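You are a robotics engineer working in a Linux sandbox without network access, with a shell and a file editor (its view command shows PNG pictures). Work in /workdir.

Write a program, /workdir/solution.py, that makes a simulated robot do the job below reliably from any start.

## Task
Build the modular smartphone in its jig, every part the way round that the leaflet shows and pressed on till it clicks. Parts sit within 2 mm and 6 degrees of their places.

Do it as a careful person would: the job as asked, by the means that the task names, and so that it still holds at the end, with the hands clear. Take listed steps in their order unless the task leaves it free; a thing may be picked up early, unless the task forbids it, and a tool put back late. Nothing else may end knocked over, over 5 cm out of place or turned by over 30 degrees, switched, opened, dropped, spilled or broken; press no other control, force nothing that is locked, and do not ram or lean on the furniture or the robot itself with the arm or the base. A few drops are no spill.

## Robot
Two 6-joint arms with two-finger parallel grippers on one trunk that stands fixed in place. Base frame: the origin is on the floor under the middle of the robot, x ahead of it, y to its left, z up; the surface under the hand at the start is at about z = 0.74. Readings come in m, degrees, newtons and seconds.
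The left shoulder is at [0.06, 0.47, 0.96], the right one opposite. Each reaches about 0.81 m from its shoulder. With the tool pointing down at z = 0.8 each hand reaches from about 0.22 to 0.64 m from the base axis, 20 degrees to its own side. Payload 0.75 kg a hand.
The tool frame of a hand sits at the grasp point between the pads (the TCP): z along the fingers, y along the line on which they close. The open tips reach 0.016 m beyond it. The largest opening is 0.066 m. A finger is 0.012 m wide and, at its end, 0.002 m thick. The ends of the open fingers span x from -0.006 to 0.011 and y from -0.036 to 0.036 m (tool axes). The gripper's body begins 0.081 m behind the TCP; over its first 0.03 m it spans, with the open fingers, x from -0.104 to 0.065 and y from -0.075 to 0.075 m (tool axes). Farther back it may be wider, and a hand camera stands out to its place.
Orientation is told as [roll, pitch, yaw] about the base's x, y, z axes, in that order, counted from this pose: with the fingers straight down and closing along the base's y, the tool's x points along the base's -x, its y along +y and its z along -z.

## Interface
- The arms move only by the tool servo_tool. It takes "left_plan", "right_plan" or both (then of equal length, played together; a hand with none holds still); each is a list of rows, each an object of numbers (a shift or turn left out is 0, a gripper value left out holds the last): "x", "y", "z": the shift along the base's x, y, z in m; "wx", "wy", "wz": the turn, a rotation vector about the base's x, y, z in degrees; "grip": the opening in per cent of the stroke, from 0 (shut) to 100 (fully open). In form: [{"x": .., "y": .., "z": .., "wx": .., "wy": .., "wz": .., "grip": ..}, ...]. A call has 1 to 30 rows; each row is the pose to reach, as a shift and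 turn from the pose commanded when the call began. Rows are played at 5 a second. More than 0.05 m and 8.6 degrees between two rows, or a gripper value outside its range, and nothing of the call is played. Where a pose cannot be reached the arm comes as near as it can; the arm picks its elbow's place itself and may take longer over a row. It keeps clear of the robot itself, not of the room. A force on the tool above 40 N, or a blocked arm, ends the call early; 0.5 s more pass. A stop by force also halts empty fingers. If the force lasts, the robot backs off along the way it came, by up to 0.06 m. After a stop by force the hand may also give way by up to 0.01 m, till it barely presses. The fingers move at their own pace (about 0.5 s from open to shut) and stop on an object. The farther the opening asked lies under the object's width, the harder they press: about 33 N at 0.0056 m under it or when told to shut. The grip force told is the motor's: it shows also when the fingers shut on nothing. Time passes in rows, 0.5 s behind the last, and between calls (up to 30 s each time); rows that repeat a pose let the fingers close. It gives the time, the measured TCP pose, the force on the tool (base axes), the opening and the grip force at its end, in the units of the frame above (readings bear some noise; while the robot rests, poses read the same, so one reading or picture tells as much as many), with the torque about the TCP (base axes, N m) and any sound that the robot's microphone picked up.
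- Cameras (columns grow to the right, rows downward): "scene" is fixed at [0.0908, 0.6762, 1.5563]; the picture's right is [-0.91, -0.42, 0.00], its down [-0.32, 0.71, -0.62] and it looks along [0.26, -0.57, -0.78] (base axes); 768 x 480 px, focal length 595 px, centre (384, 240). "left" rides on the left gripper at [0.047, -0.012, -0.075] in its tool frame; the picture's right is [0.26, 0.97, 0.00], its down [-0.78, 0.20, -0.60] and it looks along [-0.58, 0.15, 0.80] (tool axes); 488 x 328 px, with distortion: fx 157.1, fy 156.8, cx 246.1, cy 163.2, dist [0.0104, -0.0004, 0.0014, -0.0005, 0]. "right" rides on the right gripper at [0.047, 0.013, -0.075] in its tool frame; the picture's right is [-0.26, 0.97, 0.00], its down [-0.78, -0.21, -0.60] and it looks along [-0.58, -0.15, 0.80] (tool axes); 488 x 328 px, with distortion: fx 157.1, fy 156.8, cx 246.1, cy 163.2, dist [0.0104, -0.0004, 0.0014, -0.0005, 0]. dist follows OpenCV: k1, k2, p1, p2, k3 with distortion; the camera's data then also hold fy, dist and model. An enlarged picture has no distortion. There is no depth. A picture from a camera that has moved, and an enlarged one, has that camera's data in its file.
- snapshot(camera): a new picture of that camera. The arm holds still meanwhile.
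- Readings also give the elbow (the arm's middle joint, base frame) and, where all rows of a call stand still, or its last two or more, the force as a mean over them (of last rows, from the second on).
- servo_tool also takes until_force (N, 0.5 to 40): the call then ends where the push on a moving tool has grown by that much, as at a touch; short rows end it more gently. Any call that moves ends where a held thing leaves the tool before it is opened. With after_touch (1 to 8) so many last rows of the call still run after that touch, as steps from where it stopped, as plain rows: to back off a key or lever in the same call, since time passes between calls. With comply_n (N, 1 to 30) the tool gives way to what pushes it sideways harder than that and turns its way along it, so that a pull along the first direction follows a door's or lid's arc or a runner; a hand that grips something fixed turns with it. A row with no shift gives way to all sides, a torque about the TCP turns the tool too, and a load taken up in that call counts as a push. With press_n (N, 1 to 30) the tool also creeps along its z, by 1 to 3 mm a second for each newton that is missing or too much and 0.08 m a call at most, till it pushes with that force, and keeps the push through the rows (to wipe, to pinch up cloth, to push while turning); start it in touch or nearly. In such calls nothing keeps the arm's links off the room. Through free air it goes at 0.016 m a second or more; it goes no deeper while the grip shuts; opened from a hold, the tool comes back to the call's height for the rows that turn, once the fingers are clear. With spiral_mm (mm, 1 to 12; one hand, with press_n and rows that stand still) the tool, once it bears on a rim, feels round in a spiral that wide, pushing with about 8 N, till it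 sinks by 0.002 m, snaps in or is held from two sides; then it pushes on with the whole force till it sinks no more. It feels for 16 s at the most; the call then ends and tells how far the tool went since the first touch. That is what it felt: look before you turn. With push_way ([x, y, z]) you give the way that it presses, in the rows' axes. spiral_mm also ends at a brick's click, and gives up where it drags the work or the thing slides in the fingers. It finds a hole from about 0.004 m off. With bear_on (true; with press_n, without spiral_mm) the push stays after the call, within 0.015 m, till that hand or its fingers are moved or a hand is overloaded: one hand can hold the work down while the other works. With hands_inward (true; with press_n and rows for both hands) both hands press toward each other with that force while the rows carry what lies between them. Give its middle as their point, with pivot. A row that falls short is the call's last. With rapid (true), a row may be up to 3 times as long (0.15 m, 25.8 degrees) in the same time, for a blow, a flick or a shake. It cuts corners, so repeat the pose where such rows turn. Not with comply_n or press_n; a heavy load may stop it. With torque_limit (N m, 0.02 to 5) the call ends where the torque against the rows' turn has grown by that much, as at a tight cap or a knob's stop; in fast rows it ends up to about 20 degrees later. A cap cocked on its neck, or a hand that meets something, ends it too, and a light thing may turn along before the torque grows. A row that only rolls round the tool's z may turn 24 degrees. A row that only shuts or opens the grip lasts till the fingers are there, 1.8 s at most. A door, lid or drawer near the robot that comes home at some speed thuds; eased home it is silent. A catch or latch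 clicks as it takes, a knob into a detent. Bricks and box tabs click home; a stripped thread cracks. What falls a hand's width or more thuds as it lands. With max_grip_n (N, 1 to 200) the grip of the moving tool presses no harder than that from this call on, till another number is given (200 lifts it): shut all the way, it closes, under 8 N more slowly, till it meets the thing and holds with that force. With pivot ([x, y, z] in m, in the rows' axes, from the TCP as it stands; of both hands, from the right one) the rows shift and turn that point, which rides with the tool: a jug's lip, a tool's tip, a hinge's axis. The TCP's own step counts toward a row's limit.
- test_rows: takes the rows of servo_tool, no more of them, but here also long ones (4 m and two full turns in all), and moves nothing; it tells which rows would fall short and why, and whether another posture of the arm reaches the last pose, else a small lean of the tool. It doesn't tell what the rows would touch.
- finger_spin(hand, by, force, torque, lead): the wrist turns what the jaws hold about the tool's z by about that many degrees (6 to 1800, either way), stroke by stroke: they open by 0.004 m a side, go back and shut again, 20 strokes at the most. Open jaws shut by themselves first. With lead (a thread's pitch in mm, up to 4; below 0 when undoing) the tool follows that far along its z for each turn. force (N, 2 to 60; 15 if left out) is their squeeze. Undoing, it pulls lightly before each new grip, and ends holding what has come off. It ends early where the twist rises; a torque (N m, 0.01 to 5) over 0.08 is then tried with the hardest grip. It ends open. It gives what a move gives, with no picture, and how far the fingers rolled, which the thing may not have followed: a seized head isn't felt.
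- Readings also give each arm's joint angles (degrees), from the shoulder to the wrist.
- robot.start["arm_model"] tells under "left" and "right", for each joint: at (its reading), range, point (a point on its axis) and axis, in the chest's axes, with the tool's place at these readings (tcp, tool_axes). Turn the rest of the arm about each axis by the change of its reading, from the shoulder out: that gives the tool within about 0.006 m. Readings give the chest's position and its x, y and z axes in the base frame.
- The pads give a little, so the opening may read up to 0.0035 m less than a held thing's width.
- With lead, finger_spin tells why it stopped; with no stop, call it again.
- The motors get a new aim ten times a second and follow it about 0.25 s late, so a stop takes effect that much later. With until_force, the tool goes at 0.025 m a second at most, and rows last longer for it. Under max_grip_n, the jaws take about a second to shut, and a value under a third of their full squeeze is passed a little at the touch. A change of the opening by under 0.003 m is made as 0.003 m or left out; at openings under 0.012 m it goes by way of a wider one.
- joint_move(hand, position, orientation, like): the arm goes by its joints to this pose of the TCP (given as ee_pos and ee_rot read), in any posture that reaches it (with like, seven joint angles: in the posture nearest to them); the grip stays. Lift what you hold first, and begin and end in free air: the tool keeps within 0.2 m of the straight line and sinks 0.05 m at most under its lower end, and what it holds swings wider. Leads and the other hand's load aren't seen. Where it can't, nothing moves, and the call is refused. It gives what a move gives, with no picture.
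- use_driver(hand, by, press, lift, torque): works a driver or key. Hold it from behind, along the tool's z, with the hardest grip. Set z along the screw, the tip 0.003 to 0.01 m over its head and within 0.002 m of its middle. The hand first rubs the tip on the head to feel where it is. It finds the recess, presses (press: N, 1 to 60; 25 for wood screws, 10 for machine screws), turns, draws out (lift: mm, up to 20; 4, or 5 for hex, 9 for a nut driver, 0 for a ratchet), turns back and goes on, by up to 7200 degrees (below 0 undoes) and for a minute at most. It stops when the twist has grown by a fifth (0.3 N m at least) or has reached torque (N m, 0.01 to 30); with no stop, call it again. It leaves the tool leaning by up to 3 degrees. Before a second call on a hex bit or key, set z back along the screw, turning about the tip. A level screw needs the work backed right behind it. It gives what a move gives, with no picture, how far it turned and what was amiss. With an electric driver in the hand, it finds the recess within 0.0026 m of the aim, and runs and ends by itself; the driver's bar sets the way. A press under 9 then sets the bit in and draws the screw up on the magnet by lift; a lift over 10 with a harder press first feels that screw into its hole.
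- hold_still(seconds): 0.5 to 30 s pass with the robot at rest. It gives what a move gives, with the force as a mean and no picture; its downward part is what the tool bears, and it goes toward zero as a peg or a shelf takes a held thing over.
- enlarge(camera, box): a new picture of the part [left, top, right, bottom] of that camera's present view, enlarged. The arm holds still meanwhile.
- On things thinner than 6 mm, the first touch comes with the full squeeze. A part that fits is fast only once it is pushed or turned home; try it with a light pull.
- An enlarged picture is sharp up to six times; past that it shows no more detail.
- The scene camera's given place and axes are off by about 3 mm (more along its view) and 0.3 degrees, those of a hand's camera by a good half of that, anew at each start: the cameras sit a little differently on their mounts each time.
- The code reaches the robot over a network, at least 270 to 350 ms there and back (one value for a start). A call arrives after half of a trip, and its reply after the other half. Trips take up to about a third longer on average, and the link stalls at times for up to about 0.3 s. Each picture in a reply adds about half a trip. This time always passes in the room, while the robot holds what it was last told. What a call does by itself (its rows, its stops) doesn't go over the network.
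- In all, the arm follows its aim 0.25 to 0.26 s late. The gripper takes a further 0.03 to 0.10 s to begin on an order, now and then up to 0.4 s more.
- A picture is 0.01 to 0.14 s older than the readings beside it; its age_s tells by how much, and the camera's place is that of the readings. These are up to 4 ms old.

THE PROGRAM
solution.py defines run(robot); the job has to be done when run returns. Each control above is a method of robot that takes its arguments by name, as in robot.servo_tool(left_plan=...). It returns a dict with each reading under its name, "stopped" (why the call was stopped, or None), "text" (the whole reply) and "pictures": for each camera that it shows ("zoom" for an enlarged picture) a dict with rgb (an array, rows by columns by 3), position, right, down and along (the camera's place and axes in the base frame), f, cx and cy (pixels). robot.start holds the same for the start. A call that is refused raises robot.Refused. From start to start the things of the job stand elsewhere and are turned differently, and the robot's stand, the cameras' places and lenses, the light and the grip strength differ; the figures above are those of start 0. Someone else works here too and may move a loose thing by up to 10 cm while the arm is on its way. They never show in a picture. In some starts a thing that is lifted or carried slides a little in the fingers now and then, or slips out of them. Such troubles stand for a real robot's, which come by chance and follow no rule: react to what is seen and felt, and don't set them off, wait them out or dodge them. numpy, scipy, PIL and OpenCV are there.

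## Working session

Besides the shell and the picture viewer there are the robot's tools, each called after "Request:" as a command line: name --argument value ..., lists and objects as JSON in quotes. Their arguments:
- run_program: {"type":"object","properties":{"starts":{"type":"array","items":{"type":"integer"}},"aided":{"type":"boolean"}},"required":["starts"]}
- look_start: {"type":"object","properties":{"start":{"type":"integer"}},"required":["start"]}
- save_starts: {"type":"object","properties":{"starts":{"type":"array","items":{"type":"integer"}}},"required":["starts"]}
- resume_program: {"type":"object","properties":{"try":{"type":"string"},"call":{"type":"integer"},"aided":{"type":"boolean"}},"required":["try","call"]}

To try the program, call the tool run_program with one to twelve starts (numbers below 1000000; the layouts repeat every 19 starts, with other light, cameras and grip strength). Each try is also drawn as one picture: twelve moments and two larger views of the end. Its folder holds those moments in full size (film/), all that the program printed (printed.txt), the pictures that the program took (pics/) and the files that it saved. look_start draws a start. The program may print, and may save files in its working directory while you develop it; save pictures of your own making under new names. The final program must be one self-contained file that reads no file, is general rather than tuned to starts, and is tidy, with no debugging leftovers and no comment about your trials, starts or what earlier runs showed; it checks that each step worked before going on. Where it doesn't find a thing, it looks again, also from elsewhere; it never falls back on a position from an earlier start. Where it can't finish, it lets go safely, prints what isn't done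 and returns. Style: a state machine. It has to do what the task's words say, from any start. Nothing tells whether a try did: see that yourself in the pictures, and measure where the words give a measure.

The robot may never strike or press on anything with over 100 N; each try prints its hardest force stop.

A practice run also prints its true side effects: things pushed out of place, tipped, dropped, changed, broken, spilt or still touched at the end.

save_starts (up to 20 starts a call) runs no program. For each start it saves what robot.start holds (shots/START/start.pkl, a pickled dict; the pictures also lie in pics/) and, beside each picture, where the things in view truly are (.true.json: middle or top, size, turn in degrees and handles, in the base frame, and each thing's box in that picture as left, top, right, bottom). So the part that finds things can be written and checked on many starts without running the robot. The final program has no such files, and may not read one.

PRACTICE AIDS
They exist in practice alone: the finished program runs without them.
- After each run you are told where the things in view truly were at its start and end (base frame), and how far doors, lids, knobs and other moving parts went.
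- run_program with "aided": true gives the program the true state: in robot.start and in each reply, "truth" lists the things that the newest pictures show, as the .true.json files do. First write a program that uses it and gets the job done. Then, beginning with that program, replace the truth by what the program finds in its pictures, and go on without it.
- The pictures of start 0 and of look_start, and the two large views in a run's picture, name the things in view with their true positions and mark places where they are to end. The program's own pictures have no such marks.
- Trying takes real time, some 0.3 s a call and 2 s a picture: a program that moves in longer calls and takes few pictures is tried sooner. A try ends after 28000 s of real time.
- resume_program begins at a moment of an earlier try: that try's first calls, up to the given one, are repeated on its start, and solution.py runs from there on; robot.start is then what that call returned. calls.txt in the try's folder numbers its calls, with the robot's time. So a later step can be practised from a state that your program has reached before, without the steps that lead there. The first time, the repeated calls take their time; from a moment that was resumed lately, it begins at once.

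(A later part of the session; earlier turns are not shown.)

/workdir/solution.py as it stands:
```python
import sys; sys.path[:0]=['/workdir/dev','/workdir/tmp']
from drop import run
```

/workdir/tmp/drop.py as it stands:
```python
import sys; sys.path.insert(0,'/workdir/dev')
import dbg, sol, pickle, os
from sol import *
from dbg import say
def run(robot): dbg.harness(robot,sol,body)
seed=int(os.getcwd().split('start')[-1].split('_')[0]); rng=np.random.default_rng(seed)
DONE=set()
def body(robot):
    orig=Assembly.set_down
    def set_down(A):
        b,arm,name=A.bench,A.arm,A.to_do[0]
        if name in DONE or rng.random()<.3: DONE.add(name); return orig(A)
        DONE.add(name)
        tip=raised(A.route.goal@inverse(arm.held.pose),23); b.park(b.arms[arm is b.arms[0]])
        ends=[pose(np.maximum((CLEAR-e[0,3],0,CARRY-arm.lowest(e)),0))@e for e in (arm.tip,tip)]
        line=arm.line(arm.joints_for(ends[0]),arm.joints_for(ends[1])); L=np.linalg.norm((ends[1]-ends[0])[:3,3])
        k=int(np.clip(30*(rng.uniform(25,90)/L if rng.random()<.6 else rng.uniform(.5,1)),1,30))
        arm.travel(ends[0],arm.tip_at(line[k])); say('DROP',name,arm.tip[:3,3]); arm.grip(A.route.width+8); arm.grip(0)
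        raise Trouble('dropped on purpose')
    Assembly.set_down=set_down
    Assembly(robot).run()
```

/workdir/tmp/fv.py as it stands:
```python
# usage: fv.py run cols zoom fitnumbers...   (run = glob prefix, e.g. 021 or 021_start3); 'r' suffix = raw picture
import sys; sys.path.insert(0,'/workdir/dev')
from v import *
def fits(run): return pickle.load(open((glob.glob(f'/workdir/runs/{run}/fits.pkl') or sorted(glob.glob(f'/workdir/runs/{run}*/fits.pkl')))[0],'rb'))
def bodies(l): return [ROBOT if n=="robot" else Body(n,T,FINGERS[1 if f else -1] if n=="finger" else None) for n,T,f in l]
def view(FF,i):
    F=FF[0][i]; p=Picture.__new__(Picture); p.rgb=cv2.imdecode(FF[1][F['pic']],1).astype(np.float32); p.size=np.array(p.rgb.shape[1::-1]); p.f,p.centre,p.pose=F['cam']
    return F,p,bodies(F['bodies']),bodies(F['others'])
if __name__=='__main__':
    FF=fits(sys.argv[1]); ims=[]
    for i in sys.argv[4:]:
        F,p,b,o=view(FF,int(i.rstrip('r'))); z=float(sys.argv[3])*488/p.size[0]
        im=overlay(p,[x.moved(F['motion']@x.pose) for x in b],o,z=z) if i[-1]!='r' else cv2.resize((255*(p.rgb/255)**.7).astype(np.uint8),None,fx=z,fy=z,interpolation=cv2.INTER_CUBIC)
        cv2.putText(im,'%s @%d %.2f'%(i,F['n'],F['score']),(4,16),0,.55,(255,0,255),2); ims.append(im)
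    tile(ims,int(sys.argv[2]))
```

```bash
cd /workdir; cp tmp/solution_run035.py solution.py; cat tmp/lg.py | head -30; grep -n "^==" runs/037_start31/log.txt | tail -n 8; tail -n 12 runs/037_start31/log.txt; grep -n "DROP\|TROUBLE\|route\|!!" runs/037_start42/log.txt | tail -n 50
```

```text
# lg.py run first last [fits]: compact log
import sys,re,glob
f=(glob.glob(f'/workdir/runs/{sys.argv[1]}/log.txt') or sorted(glob.glob(f'/workdir/runs/{sys.argv[1]}*/log.txt')))[0]; a,b=int(sys.argv[2]),int(sys.argv[3]); lvl=int(sys.argv[4]) if len(sys.argv)>4 else 0; n=0
for l in open(f):
    m=re.search(r'@(\d+)',l) or re.search(r'!! (\d+)',l)
    if m: n=int(m[1])
    if a<=n<=b:
        if l.startswith('      fit') and lvl<2: continue
        if re.match(r'    [LR] ',l) and lvl<1: continue
        print(re.sub(r' +',' ',l.rstrip())[:190])
2085:== plan ['speaker'] @882 t=1906
2086:== advance ['speaker'] @882 t=1906
2087:== plan ['flex strip'] @882 t=1906
2089:== pick ['flex strip'] @882 t=1906
2108:== recover ['flex strip'] @896 t=1932
2109:== find ['flex strip'] @897 t=1934
2164:== plan ['flex strip'] @902 t=1948
2166:== pick ['flex strip'] @902 t=1948
      fit#1523 @902 flex strip 0.78 [ -0.06   0.16   0.27   0.78 -13.83  -0.31]
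      fit#1524 @902 flex strip 0.83 [-0.02 -0.01 -0.06  0.01 -0.95  0.05]
      fit#1525 @902 flex strip 0.75 [ 0.36  0.69 -0.2  11.28 -1.02 -4.77]
      fit#1526 @902 flex strip 0.56 [-0.38 -0.21 -0.12 -1.77 -2.07  0.07]
      fit#1527 @902 flex strip 0.59 [-2.72 -1.73  8.43  7.06 -3.   10.45]
      fit#1528 @902 flex strip 0.49 [ 0.07 -2.4  -0.08 -0.29 -3.13 -2.51]
== plan ['flex strip'] @902 t=1948
   route right tilt 44 width 2.8900000000000015 + 15 cost 34.2 turn [293.97 -16.98 778.63] lean 40 hand 63 from [329.78 -56.9  747.83] yaw -83 tilt 90
== pick ['flex strip'] @902 t=1948
    R travel @904 (2) [ 1.06  4.96  3.47 -0.66 -0.3   0.99] Fz -1.0 open 18.2 r 497
      fit#1529 @905 right board 0.99 [-0.37 -1.35 -0.21  0.    0.02  0.03]
      fit#1530 @905 right board 0.99 [-0.37 -1.36 -0.21  0.    0.01  0.02]
330:   route left tilt 12 width 15.0 + 15 cost 1.2 seat  from [451.77  -1.18 752.  ] yaw -92 tilt 0
345:DROP silver camera [476.82 133.3  793.39]
396:   route left tilt 2 width 15.0 + 15 cost 0.4 seat  from [475.52 136.43 759.53] yaw -2 tilt 2
451:   !! 181 None ['heard: snap']
456:   route left tilt 0 width 12.0 + 15 cost 0.3 seat  from [403.45 459.41 752.  ] yaw -72 tilt 0
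471:DROP gold camera [434.48 382.37 793.48]
522:   route left tilt 0 width 12.0 + 15 cost 0.3 seat  from [435.05 382.48 744.49] yaw -80 tilt 0
571:   !! 238 stopped in row 4 (left hand): the force on the tool passed its limit at 40 N (the readings are from after the stop); the commanded pose is now the measured one ['heard: snap', 'stopped in row 4 (left hand): the force on the tool passed its limit at 40 N (the readings are from after the stop); the commanded pose is now the measured one']
573:   TROUBLE stopped in row 4 (left hand): the force on the tool passed its limit at 40 N (the readings are from after the stop); the commanded pose is now the measured one
578:   route left tilt 0 width 16.0 + 15 cost 0.3 seat  from [417.39 400.84 752.  ] yaw -72 tilt 0
593:DROP earpiece [455.58 299.63 791.24]
644:   route left tilt 0 width 16.0 + 15 cost 0.3 seat  from [455.25 299.72 739.5 ] yaw -86 tilt 0
663:   TROUBLE the hand doesn't come to its place
712:   route left tilt 16 width 16.0 + 15 cost 3.0 seat  from [455.33 299.66 739.59] yaw -86 tilt 0
731:   TROUBLE the hand doesn't come to its place
759:   route left tilt 16 width 16.0 + 15 cost 2.8 seat  from [454.62 299.09 736.33] yaw -86 tilt 7
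817:   !! 333 None ['heard: snap']
822:   route right tilt 0 width 9.0 + 15 cost 3.1 rest [280.97  15.15 740.  ] lean 0 hand 0 from [449.89 -61.1  752.  ] yaw -92 tilt 0
856:   route left tilt 0 width 9.0 + 15 cost 0.3 seat  from [279.54  15.96 739.86] yaw -92 tilt 0
911:   !! 400 None ['heard: snap']
916:   route left tilt 0 width 17.5 + 15 cost 0.5 seat  from [451.3  538.19 752.  ] yaw -72 tilt 0
932:DROP chip shield [456.62 468.25 792.19]
983:   route left tilt 0 width 17.5 + 15 cost 0.5 seat  from [453.73 469.44 744.23] yaw -75 tilt 0
1018:   !! 437 None ['heard: snap']
1026:   route left tilt 0 width 11.0 + 15 cost 0.3 seat  from [469.96 481.17 752.  ] yaw -72 tilt 0
1196:   route left tilt 5 width 11.0 + 15 cost 9.4 turn [436.98 -24.87 748.09] lean 5 hand 37 from [475.46 485.96 747.67] yaw 115 tilt 47
1277:   route left tilt 12 width 11.0 + 15 cost 1.7 seat  from [437.5  -22.92 744.09] yaw 28 tilt 0
1293:DROP vibration module [444.39  77.78 794.74]
1352:   route right tilt 36 width 11.0 + 15 cost 46.3 turn [526.47 -15.02 757.6 ] lean 90 hand 54 from [451.94  81.57 743.89] yaw 90 tilt 180
1374:   TROUBLE the hand doesn't come to its place
1432:   route left tilt 0 width 11.0 + 15 cost 47.1 rest [400.97  85.15 744.11] lean 180 hand 0 from [451.61  81.75 743.93] yaw 89 tilt 180
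1455:   TROUBLE the hand doesn't come to its place
1483:   route right tilt 34 width 11.0 + 15 cost 46.5 turn [525.99 -15.05 757.49] lean 85 hand 51 from [452.24  80.61 739.12] yaw 89 tilt 170
1497:   route left tilt 1 width 11.0 + 15 cost 48.5 rest [406.97  65.1  744.11] lean 180 hand 0 from [450.66  83.08 738.19] yaw 89 tilt 179
1555:   route left tilt 4 width 11.0 + 15 cost 47.0 rest [406.97  65.1  744.11] lean 180 hand 0 from [406.92  66.97 741.46] yaw 118 tilt 176
1578:   TROUBLE the hand doesn't come to its place
1627:   route left tilt 40 width 11.0 + 15 cost 44.6 turn [531.65 -17.8  757.5 ] lean 90 hand 50 from [406.38  67.65 743.29] yaw -152 tilt 180
1648:   TROUBLE the hand doesn't come to its place
1697:   route left tilt 0 width 11.0 + 15 cost 47.1 rest [394.97  95.1  744.11] lean 180 hand 0 from [406.41  67.65 743.26] yaw -152 tilt 180
1752:   route left tilt 38 width 11.0 + 15 cost 44.0 turn [531.65 -17.8  757.5 ] lean 90 hand 50 from [393.9   95.9  738.64] yaw 119 tilt 178
1773:   TROUBLE the hand doesn't come to its place
1801:   route left tilt 6 width 11.0 + 15 cost 47.2 rest [370.97 105.1  744.11] lean 180 hand 4 from [393.89  97.46 739.26] yaw 121 tilt 173
1855:   route left tilt 40 width 11.0 + 15 cost 44.6 turn [531.64 -17.8  757.5 ] lean 90 hand 50 from [370.95 104.62 742.87] yaw 59 tilt 180
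1876:   TROUBLE the hand doesn't come to its place
1925:   route left tilt 0 width 11.0 + 15 cost 47.0 rest [376.97 115.1  744.11] lean 180 hand 0 from [370.52 104.19 743.48] yaw 58 tilt 180
1966:   route left tilt 40 width 11.0 + 15 cost 44.6 turn [531.64 -17.8  757.5 ] lean 90 hand 50 from [378.02 114.36 742.86] yaw 58 tilt 180
1987:   TROUBLE the hand doesn't come to its place
2036:   route left tilt 0 width 11.0 + 15 cost 47.0 rest [370.97 125.1  744.11] lean 180 hand 0 from [377.54 114.23 743.5 ] yaw 58 tilt 180
2077:   route left tilt 40 width 11.0 + 15 cost 44.6 turn [531.64 -17.8  757.5 ] lean 90 hand 50 from [371.42 124.29 742.88] yaw 59 tilt 179
2098:   TROUBLE the hand doesn't come to its place
```

```bash
cd /workdir; python tmp/lg.py 037_start42 215 242 1; echo ....; python tmp/lg.py 037_start42 250 300 1; cat tmp/th.py; cat tmp/pv.py | head -20
```

```text
 L settle @216 (2) [-0.31 -0.33 -1.41 -0.25 0.23 0.19] Fz 0.1 open 10.9 r 495
 L land @219 (1) [ 2.09 -1.77 0.33 -0.01 -0.31 0.04] Fz 8.6 open 10.9 r 498
 L land @221 (1) [ 1.88 -1.43 0.01 0.09 -0.41 -0.15] Fz 7.7 open 10.9 r 496
 L land @223 (1) [ 1.62 -1.03 -0.11 0.09 -0.51 -0.15] Fz 5.5 open 10.9 r 496
 L ease_off @224 (1) [495.38 231.84 761.19] Fz 0.2 open 10.9 r 496
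== release ['gold camera'] @226 t=488
 L grip @227 (1) [496.1 231.13 761.1 ] Fz 0.2 open 15.7 r 497
== inspect ['gold camera'] @228 t=494
 L travel @229 (1) [ 3.08 -2.4 1.08 -0.41 -0.39 0.09] Fz -1.2 open 34.9 r 502
 in seat [ 0.2 0.01 1.13 0.13 0.13 -2.09]
== plan ['gold camera'] @231 t=496
== press ['gold camera'] @231 t=496
 L travel @232 (1) [-2.54 0.13 -1.43 0.2 0.39 0.03] Fz -1.0 open 0.0 r 492
 L settle @234 (1) [ 1.17 -0.7 1.01 0.24 -0.79 -0.29] Fz -0.9 open 0.0 r 496
 L land @235 (1) [ 0.74 0.47 0.33 0.48 -0.58 -0.38] Fz 5.8 open 0.0 r 495
 !! 238 stopped in row 4 (left hand): the force on the tool passed its limit at 40 N (the readings are from after the stop); the commanded pose is now the measured one ['heard: snap', 'stopp
 L press @238 (3) [496.84 235.65 764.22] Fz 3.3 open 0.0 r 496
 TROUBLE stopped in row 4 (left hand): the force on the tool passed its limit at 40 N (the readings are from after the stop); the commanded pose is now the measured one
== recover ['gold camera'] @238 t=514
== plan ['gold camera'] @239 t=517
== advance ['gold camera'] @239 t=517
== plan ['earpiece'] @239 t=517
 route left tilt 0 width 16.0 + 15 cost 0.3 seat from [417.39 400.84 752. ] yaw -72 tilt 0
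== pick ['earpiece'] @239 t=517
 L travel @240 (1) [-0.91 -2.42 1.49 -0.25 -0.25 -0.13] Fz -0.1 open 31.0 r 364
....
 L grip @250 (1) [454.6 300.86 791.35] Fz -1.2 open 23.7 r 429
 L grip @251 (1) [454.8 300.76 791.55] Fz -0.5 open 0.0 r 430
== recover ['earpiece'] @251 t=542
== find ['earpiece'] @252 t=544
 L travel @253 (1) [0.64 2.59 1.01 0.26 0.09 0.3 ] Fz -0.6 open 65.9 r 430
== plan ['earpiece'] @255 t=548
 route left tilt 0 width 16.0 + 15 cost 0.3 seat from [455.25 299.72 739.5 ] yaw -86 tilt 0
== pick ['earpiece'] @255 t=548
 L travel @256 (1) [-1.4 -0.12 1.12 -0.19 0.35 0.25] Fz -0.4 open 31.0 r 429
 L settle @260 (2) [ 0.59 -0.69 0.29 0.34 0.27 -0.18] Fz -1.3 open 31.0 r 431
 L settle @267 (6) [ 1.35 -0.7 2.75 0.38 0.16 -0.28] Fz 8.1 open 31.4 r 431
 TROUBLE the hand doesn't come to its place
== recover ['earpiece'] @267 t=576
== find ['earpiece'] @268 t=582
 L travel @269 (1) [ 0.58 -0.58 1.79 0.05 -0.08 0.12] Fz -0.7 open 65.9 r 431
== plan ['earpiece'] @271 t=586
 route left tilt 16 width 16.0 + 15 cost 3.0 seat from [455.33 299.66 739.59] yaw -86 tilt 0
== pick ['earpiece'] @271 t=586
 L travel @272 (1) [-1.36 1.84 -0.71 0.24 0.2 0.29] Fz -0.6 open 31.0 r 427
 L settle @275 (1) [-0.84 0.25 0.61 0.08 -0.07 -0.07] Fz 0.3 open 31.0 r 428
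 L settle @278 (2) [ 1.7 -0.43 4.47 -0.01 -0.17 -0.17] Fz 9.4 open 31.4 r 431
 TROUBLE the hand doesn't come to its place
== recover ['earpiece'] @278 t=603
== survey ['earpiece'] @279 t=609
 L travel @280 (1) [-3.64 0.82 -2.17 0.31 0.33 -0.23] Fz -0.9 open 31.0 r 419
 R travel @281 (1) [ 1.07 -0.48 -0.05 -0.13 0.37 0.22] Fz -1.7 open 65.9 r 422
 R travel @285 (1) [-1.24 1.36 1.8 0.09 -0.49 -0.23] Fz 0.1 open 65.9 r 241
 L travel @286 (1) [ 1.86 0. -0.45 -0.38 -0.16 0.33] Fz -0.7 open 65.9 r 499
 L travel @288 (1) [ 0.52 2.02 -0.33 0.02 0.33 0.04] Fz 0.7 open 65.9 r 497
 L travel @290 (1) [ 0.28 -2.72 0.63 0.17 -0.2 0.05] Fz 1.0 open 65.9 r 242
 R travel @292 (2) [-1.12 0.78 -2.78 0.2 0.34 0.15] Fz -0.2 open 65.9 r 708
 R travel @294 (1) [ 1.12 -0.4 1.26 -0.27 -0.1 0.07] Fz -1.3 open 65.9 r 721
== plan ['earpiece'] @295 t=661
 route left tilt 16 width 16.0 + 15 cost 2.8 seat from [454.62 299.09 736.33] yaw -86 tilt 7
== pick ['earpiece'] @295 t=661
 R travel @297 (2) [ 0.78 -2.38 -0.73 0.01 0.3 -0.16] Fz -0.8 open 65.9 r 242
 L travel @298 (1) [-1.93 1.9 -1.17 0.07 -0.06 -0.17] Fz -0.6 open 31.0 r 429
# th.py run name first last: raw truth changes
import sys,pickle,glob
st,log=pickle.load(open(sorted(glob.glob(f'/workdir/runs/{sys.argv[1]}*/log.pkl'))[0],'rb')); last=None
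for n,name,k,r in log:
    if len(sys.argv)>3 and not int(sys.argv[3])<=n<=int(sys.argv[4]): continue
    for t in r.get('truth') or []:
        if sys.argv[2] in t['name']:
            v=(t['centre'],t['yaw'],t.get('tilt'),t['foot_top_z'])
            if v!=last: print(n,'t %.1f'%r.get('time',0),*v)
            last=v
# pv.py cols zoom run:call[:r] ... : best fit of the picture taken at that call
from fv import *
ims=[]; cache={}
for a in sys.argv[3:]:
    run,n,*raw=a.split(':'); n=int(n)
    if run not in cache: cache={run:fits(run)}
    FF=cache[run]; m=min(F['n'] for F in FF[0] if F['n']>=n); i=max((i for i,F in enumerate(FF[0]) if F['n']==m),key=lambda i:FF[0][i]['score'])
    F,p,b,o=view(FF,i); z=float(sys.argv[2])*488/p.size[0]
    im=overlay(p,[x.moved(F['motion']@x.pose) for x in b],o,z=z) if not raw else cv2.resize((255*(p.rgb/255)**.7).astype(np.uint8),None,fx=z,fy=z,interpolation=cv2.INTER_CUBIC)
    cv2.putText(im,'%s #%d @%d %.2f'%(run[-2:],i,F['n'],F['score']),(4,16),0,.55,(255,0,255),2); ims.append(im)
tile(ims,int(sys.argv[1]))
```

```bash
cd /workdir; python tmp/lg.py 037_start42 500 660 1 | cut -c1-150
```

```text
 R travel @501 (2) [-2.2 -0.35 -1.85 -0.01 -0.02 0.4 ] Fz -0.4 open 25.9 r 676
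 R settle @505 (2) [ 0.26 0.85 0.37 0.6 0.84 -0.51] Fz -0.7 open 25.9 r 679
 R settle @516 (10) [ 3.22 1.11 5.44 0.85 -0.05 -0.11] Fz 8.7 open 25.9 r 681
 TROUBLE the hand doesn't come to its place
== recover ['vibration module'] @516 t=1169
== find ['vibration module'] @517 t=1174
 R travel @519 (2) [-2.88 2.64 -0.9 -0.33 0.22 0.29] Fz -0.1 open 25.9 r 239
 L travel @520 (1) [-2.29 1.35 -1.41 0.46 0.55 0.22] Fz 0.5 open 65.6 r 548
== plan ['vibration module'] @522 t=1189
 route left tilt 0 width 11.0 + 15 cost 47.1 rest [400.97 85.15 744.11] lean 180 hand 0 from [451.61 81.75 743.93] yaw 89 tilt 180
== pick ['vibration module'] @522 t=1189
 L travel @523 (1) [ 0.54 0.1 1.96 -0.24 0.09 0.19] Fz -0.3 open 25.6 r 552
 L settle @526 (1) [-0.96 0.14 -0.81 0.07 -0.07 -0.08] Fz -0.8 open 25.6 r 552
 L settle @532 (5) [ 2.76 -2.59 5.3 -0.55 -0.24 0.09] Fz 8.9 open 25.9 r 557
 TROUBLE the hand doesn't come to its place
== recover ['vibration module'] @532 t=1223
== survey ['vibration module'] @533 t=1229
 L travel @534 (1) [-3.45 1.66 -0.57 -0.42 0.34 -0.14] Fz 0.1 open 25.6 r 419
 R travel @535 (1) [ 0.21 -1.07 -1.47 -0.41 0.17 -0.02] Fz -3.2 open 25.9 r 421
 R travel @539 (1) [-0.56 0.52 4.43 0.45 -0.27 0.28] Fz -0.5 open 25.9 r 241
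 L travel @540 (1) [ 0.57 2.54 -1.56 0.28 0.3 0.1 ] Fz -0.8 open 65.6 r 497
 L travel @542 (1) [ 0.21 -1.27 -0.22 -0.21 0.36 0.19] Fz -1.1 open 65.6 r 499
 L travel @544 (1) [ 1.09 -1.15 0.76 0.36 -0.05 -0.17] Fz -0.4 open 65.6 r 243
 R travel @546 (2) [-0.87 1.25 -1.03 0.18 0.07 -0.24] Fz 0.2 open 65.9 r 709
 R travel @548 (1) [-0.94 1.11 -1.87 0.04 0.06 0.25] Fz 0.2 open 65.9 r 722
== plan ['vibration module'] @549 t=1282
 route right tilt 34 width 11.0 + 15 cost 46.5 turn [525.99 -15.05 757.49] lean 85 hand 51 from [452.24 80.61 739.12] yaw 89 tilt 170
== pick ['vibration module'] @549 t=1282
 R travel @550 (1) [ 2.31 -2.93 0.7 -0.13 -0.19 -0.12] Fz -1.1 open 25.9 r 676
== plan ['vibration module'] @552 t=1295
 route left tilt 1 width 11.0 + 15 cost 48.5 rest [406.97 65.1 744.11] lean 180 hand 0 from [450.66 83.08 738.19] yaw 89 tilt 179
== pick ['vibration module'] @552 t=1295
 R travel @554 (2) [ 0.97 0.85 1.23 0.14 0.01 -0.29] Fz 0.8 open 25.9 r 243
 L travel @555 (1) [-1.84 2.52 -2.1 0.18 0.57 0.08] Fz 0.0 open 25.6 r 547
 L settle @559 (2) [-0.32 -0.52 -1.64 0.27 0.29 0.09] Fz -1.6 open 25.6 r 554
 L settle @576 (16) [ 0.54 -0.6 1.23 -0.09 0.29 0.04] Fz 4.7 open 25.9 r 553
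 L grip @577 (1) [452.59 79.6 740.37] Fz 3.0 open 10.2 r 554
== set_down ['vibration module'] @579 t=1370
 L travel @580 (1) [-2.1 1.53 -3.18 0.32 0.15 -0.18] Fz -1.3 open 10.2 r 532
 L settle @583 (1) [-0.09 -0.53 0.62 -0.05 -0.19 -0.19] Fz -1.9 open 10.2 r 535
 L land @586 (1) [ 0.03 0.05 -1.85 0.19 -0.05 -0.4 ] Fz 4.7 open 10.2 r 534
 L ease_off @587 (1) [407.52 64.16 740.16] Fz -0.2 open 10.2 r 534
== release ['vibration module'] @589 t=1384
 L grip @590 (1) [406.81 65.64 740.45] Fz -0.7 open 15.4 r 533
== inspect ['vibration module'] @591 t=1389
 L travel @592 (1) [ 0.76 -1.45 1.38 -0.23 0. -0.02] Fz -1.0 open 35.2 r 535
 in seat [ 60.89 -41.95 -16.54 42.78 -170.79 -2.39]
== plan ['vibration module'] @594 t=1391
 route left tilt 4 width 11.0 + 15 cost 47.0 rest [406.97 65.1 744.11] lean 180 hand 0 from [406.92 66.97 741.46] yaw 118 tilt 176
== pick ['vibration module'] @594 t=1391
 L travel @595 (1) [-0.55 1.98 -0.45 0.22 0.38 0.13] Fz 0.0 open 26.2 r 530
 L settle @600 (3) [-0.13 0.53 0.78 0.23 0.3 -0.09] Fz -1.2 open 26.2 r 531
 L settle @611 (10) [ 1.06 -1.46 3.4 0.77 -0.04 0.08] Fz 9.4 open 26.2 r 534
 TROUBLE the hand doesn't come to its place
== recover ['vibration module'] @611 t=1434
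== find ['vibration module'] @612 t=1440
 L travel @613 (1) [-0.48 0.26 -1.21 -0.03 -0.12 -0.28] Fz -1.1 open 65.9 r 532
== plan ['vibration module'] @615 t=1442
 route left tilt 40 width 11.0 + 15 cost 44.6 turn [531.65 -17.8 757.5 ] lean 90 hand 50 from [406.38 67.65 743.29] yaw -152 tilt 180
== pick ['vibration module'] @615 t=1442
 L travel @616 (1) [-1.15 1.6 0.51 0.03 0.09 0.5 ] Fz -0.7 open 25.9 r 529
 L settle @620 (2) [ 0.39 -0.21 -0.53 -0.15 0.23 0.09] Fz -1.8 open 25.9 r 532
 L settle @624 (3) [-1.17 -1.87 5.61 0.64 -0.8 -0.07] Fz 9.2 open 25.0 r 532
 TROUBLE the hand doesn't come to its place
== recover ['vibration module'] @624 t=1474
== find ['vibration module'] @625 t=1480
 L travel @626 (1) [ 0.28 2.73 -1.24 0.3 0.12 -0.09] Fz -0.8 open 65.9 r 529
== plan ['vibration module'] @628 t=1486
 route left tilt 0 width 11.0 + 15 cost 47.1 rest [394.97 95.1 744.11] lean 180 hand 0 from [406.41 67.65 743.26] yaw -152 tilt 180
== pick ['vibration module'] @628 t=1486
 L travel @629 (1) [ 2.2 0.29 1.54 0.15 -0.43 0.08] Fz -0.8 open 25.9 r 532
 L settle @633 (2) [ 0.26 -1.33 0.85 0.11 -0.32 -0.21] Fz -0.4 open 25.9 r 532
 L settle @641 (7) [ 1.13 -1.01 0.8 0.1 -0.07 0.05] Fz 0.5 open 25.9 r 533
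 L grip @642 (1) [408.29 67.19 740.33] Fz 0.1 open 10.2 r 533
== set_down ['vibration module'] @644 t=1534
 L travel @645 (1) [ 2.68 0.16 -0.22 -0.12 0. 0.33] Fz -1.3 open 10.2 r 505
 L settle @648 (1) [-0.35 0.35 0.67 -0.06 -0.09 -0.16] Fz -0.6 open 10.2 r 503
 L land @651 (1) [-1.71 1.33 -1.37 0.14 0.29 0.04] Fz 3.3 open 10.2 r 501
 L ease_off @652 (1) [392.45 96.35 740.19] Fz -2.9 open 10.2 r 500
== release ['vibration module'] @654 t=1550
 L grip @655 (1) [393.37 95.94 739.97] Fz -1.3 open 15.4 r 501
== inspect ['vibration module'] @656 t=1555
 L travel @657 (1) [-1.24 0.66 0.41 0.21 0.24 0.08] Fz 0.1 open 35.2 r 500
 in seat [ 31.91 -54.87 -19.36 -44.93 172.87 -3.27]
== plan ['vibration module'] @659 t=1557
 route left tilt 38 width 11.0 + 15 cost 44.0 turn [531.65 -17.8 757.5 ] lean 90 hand 50 from [393.9 95.9 738.64] yaw 119 tilt 178
== pick ['vibration module'] @659 t=1557
 L travel @660 (1) [-1.49 1.53 -0.44 0.26 0.34 0.2 ] Fz -1.0 open 26.2 r 500
```

```bash
cd /workdir; python tmp/th.py 037_start42 earpiece 245 330; python tmp/th.py 037_start42 vibration 480 816; cd tmp; python pv.py 4 1 037_start42:257 037_start42:261 037_start42:276 037_start42:502 037_start42:506 037_start42:527 037_start42:560 037_start42:601 037_start42:621 037_start42:634 037_start42:661 037_start42:666
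```

```text
245 t 529.9 [0.418, 0.401, 0.754] -72.0 0 [0.752, 0.757]
246 t 532.1 [0.417, 0.401, 0.755] -72.0 0 [0.752, 0.757]
247 t 535.4 [0.418, 0.401, 0.772] -72.0 0 [0.769, 0.774]
248 t 0.0 [0.418, 0.401, 0.772] -72.0 0 [0.769, 0.775]
249 t 539.3 [0.456, 0.3, 0.792] -86.0 1 [0.789, 0.794]
250 t 540.7 [0.456, 0.299, 0.742] -86.0 0 [0.74, 0.745]
307 t 692.2 [0.456, 0.299, 0.743] -85.0 1 [0.74, 0.745]
308 t 696.7 [0.455, 0.298, 0.771] -86.0 1 [0.769, 0.774]
310 t 700.2 [0.468, 0.256, 0.784] -90.0 4 [0.781, 0.787]
312 t 0.0 [0.469, 0.256, 0.784] -90.0 4 [0.781, 0.787]
313 t 704.4 [0.475, 0.254, 0.772] -90.0 3 [0.769, 0.775]
314 t 706.5 [0.471, 0.256, 0.771] -91.0 3 [0.768, 0.774]
315 t 0.0 [0.472, 0.256, 0.771] -91.0 3 [0.768, 0.774]
317 t 710.7 [0.472, 0.256, 0.762] -90.0 3 [0.759, 0.765]
319 t 714.4 [0.473, 0.256, 0.762] -90.0 3 [0.759, 0.765]
322 t 717.2 [0.473, 0.256, 0.762] -89.0 0 [0.759, 0.764]
330 t 735.9 [0.472, 0.256, 0.762] -89.0 0 [0.759, 0.764]
480 t 1074.2 [0.436, -0.022, 0.747] -154.0 0 [0.745, 0.749]
489 t 1091.4 [0.437, -0.022, 0.748] -153.0 1 [0.745, 0.75]
490 t 1095.3 [0.437, -0.023, 0.771] -153.0 1 [0.769, 0.773]
491 t 0.0 [0.437, -0.022, 0.771] -153.0 1 [0.768, 0.773]
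492 t 1100.5 [0.447, 0.08, 0.795] 130.0 4 [0.793, 0.798]
493 t 1102.3 [0.452, 0.081, 0.742] -1.0 180 [0.74, 0.744]
577 t 1366.0 [0.453, 0.081, 0.743] -1.0 179 [0.74, 0.745]
578 t 1370.0 [0.452, 0.081, 0.765] -1.0 179 [0.762, 0.767]
579 t 0.0 [0.452, 0.082, 0.765] -1.0 179 [0.763, 0.767]
580 t 1374.2 [0.404, 0.066, 0.764] 28.0 177 [0.762, 0.767]
583 t 1378.2 [0.406, 0.066, 0.752] 28.0 177 [0.749, 0.754]
586 t 1382.4 [0.406, 0.067, 0.742] 28.0 178 [0.74, 0.745]
587 t 1383.7 [0.406, 0.067, 0.743] 28.0 178 [0.74, 0.745]
590 t 1386.5 [0.406, 0.067, 0.742] 28.0 180 [0.74, 0.744]
642 t 1529.6 [0.407, 0.066, 0.743] 28.0 175 [0.74, 0.746]
643 t 1533.7 [0.407, 0.066, 0.767] 27.0 176 [0.764, 0.769]
645 t 1539.8 [0.398, 0.096, 0.767] -60.0 174 [0.764, 0.77]
646 t 0.0 [0.397, 0.096, 0.767] -60.0 174 [0.764, 0.77]
648 t 1544.3 [0.395, 0.095, 0.752] -61.0 175 [0.749, 0.755]
651 t 1548.4 [0.393, 0.096, 0.743] -61.0 176 [0.74, 0.746]
652 t 1549.6 [0.392, 0.096, 0.743] -60.0 176 [0.74, 0.746]
655 t 1552.5 [0.392, 0.096, 0.742] -60.0 180 [0.74, 0.744]
707 t 1710.9 [0.393, 0.095, 0.743] -59.0 176 [0.741, 0.746]
708 t 1714.9 [0.39, 0.098, 0.763] -60.0 175 [0.76, 0.765]
710 t 1720.2 [0.37, 0.107, 0.768] -122.0 176 [0.765, 0.771]
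711 t 0.0 [0.371, 0.107, 0.768] -122.0 176 [0.765, 0.771]
713 t 1724.7 [0.37, 0.105, 0.752] -122.0 177 [0.75, 0.755]
714 t 0.0 [0.37, 0.104, 0.752] -122.0 177 [0.75, 0.755]
716 t 1728.9 [0.37, 0.104, 0.743] -122.0 177 [0.74, 0.745]
720 t 1732.9 [0.37, 0.104, 0.742] -122.0 180 [0.74, 0.744]
744 t 1805.7 [0.37, 0.103, 0.743] -121.0 180 [0.741, 0.745]
745 t 1809.6 [0.371, 0.103, 0.769] -122.0 180 [0.767, 0.771]
747 t 1812.8 [0.375, 0.115, 0.768] -122.0 179 [0.766, 0.771]
750 t 1817.4 [0.376, 0.115, 0.748] -122.0 179 [0.745, 0.75]
751 t 1819.5 [0.377, 0.114, 0.751] -122.0 179 [0.748, 0.753]
754 t 1823.6 [0.377, 0.114, 0.742] -122.0 179 [0.74, 0.745]
756 t 0.0 [0.377, 0.114, 0.743] -122.0 179 [0.74, 0.745]
757 t 0.0 [0.378, 0.114, 0.743] -122.0 178 [0.74, 0.745]
758 t 1827.7 [0.378, 0.114, 0.742] -122.0 180 [0.74, 0.744]
786 t 1908.2 [0.378, 0.114, 0.743] -122.0 180 [0.741, 0.745]
787 t 1912.0 [0.378, 0.113, 0.769] -122.0 180 [0.767, 0.771]
789 t 1915.4 [0.37, 0.124, 0.767] -122.0 179 [0.765, 0.769]
792 t 1919.7 [0.37, 0.125, 0.75] -122.0 179 [0.748, 0.753]
793 t 0.0 [0.371, 0.124, 0.75] -122.0 179 [0.748, 0.753]
795 t 1924.1 [0.37, 0.124, 0.742] -122.0 178 [0.74, 0.745]
796 t 1925.4 [0.371, 0.124, 0.742] -122.0 178 [0.74, 0.745]
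798 t 0.0 [0.371, 0.124, 0.743] -122.0 178 [0.74, 0.745]
```

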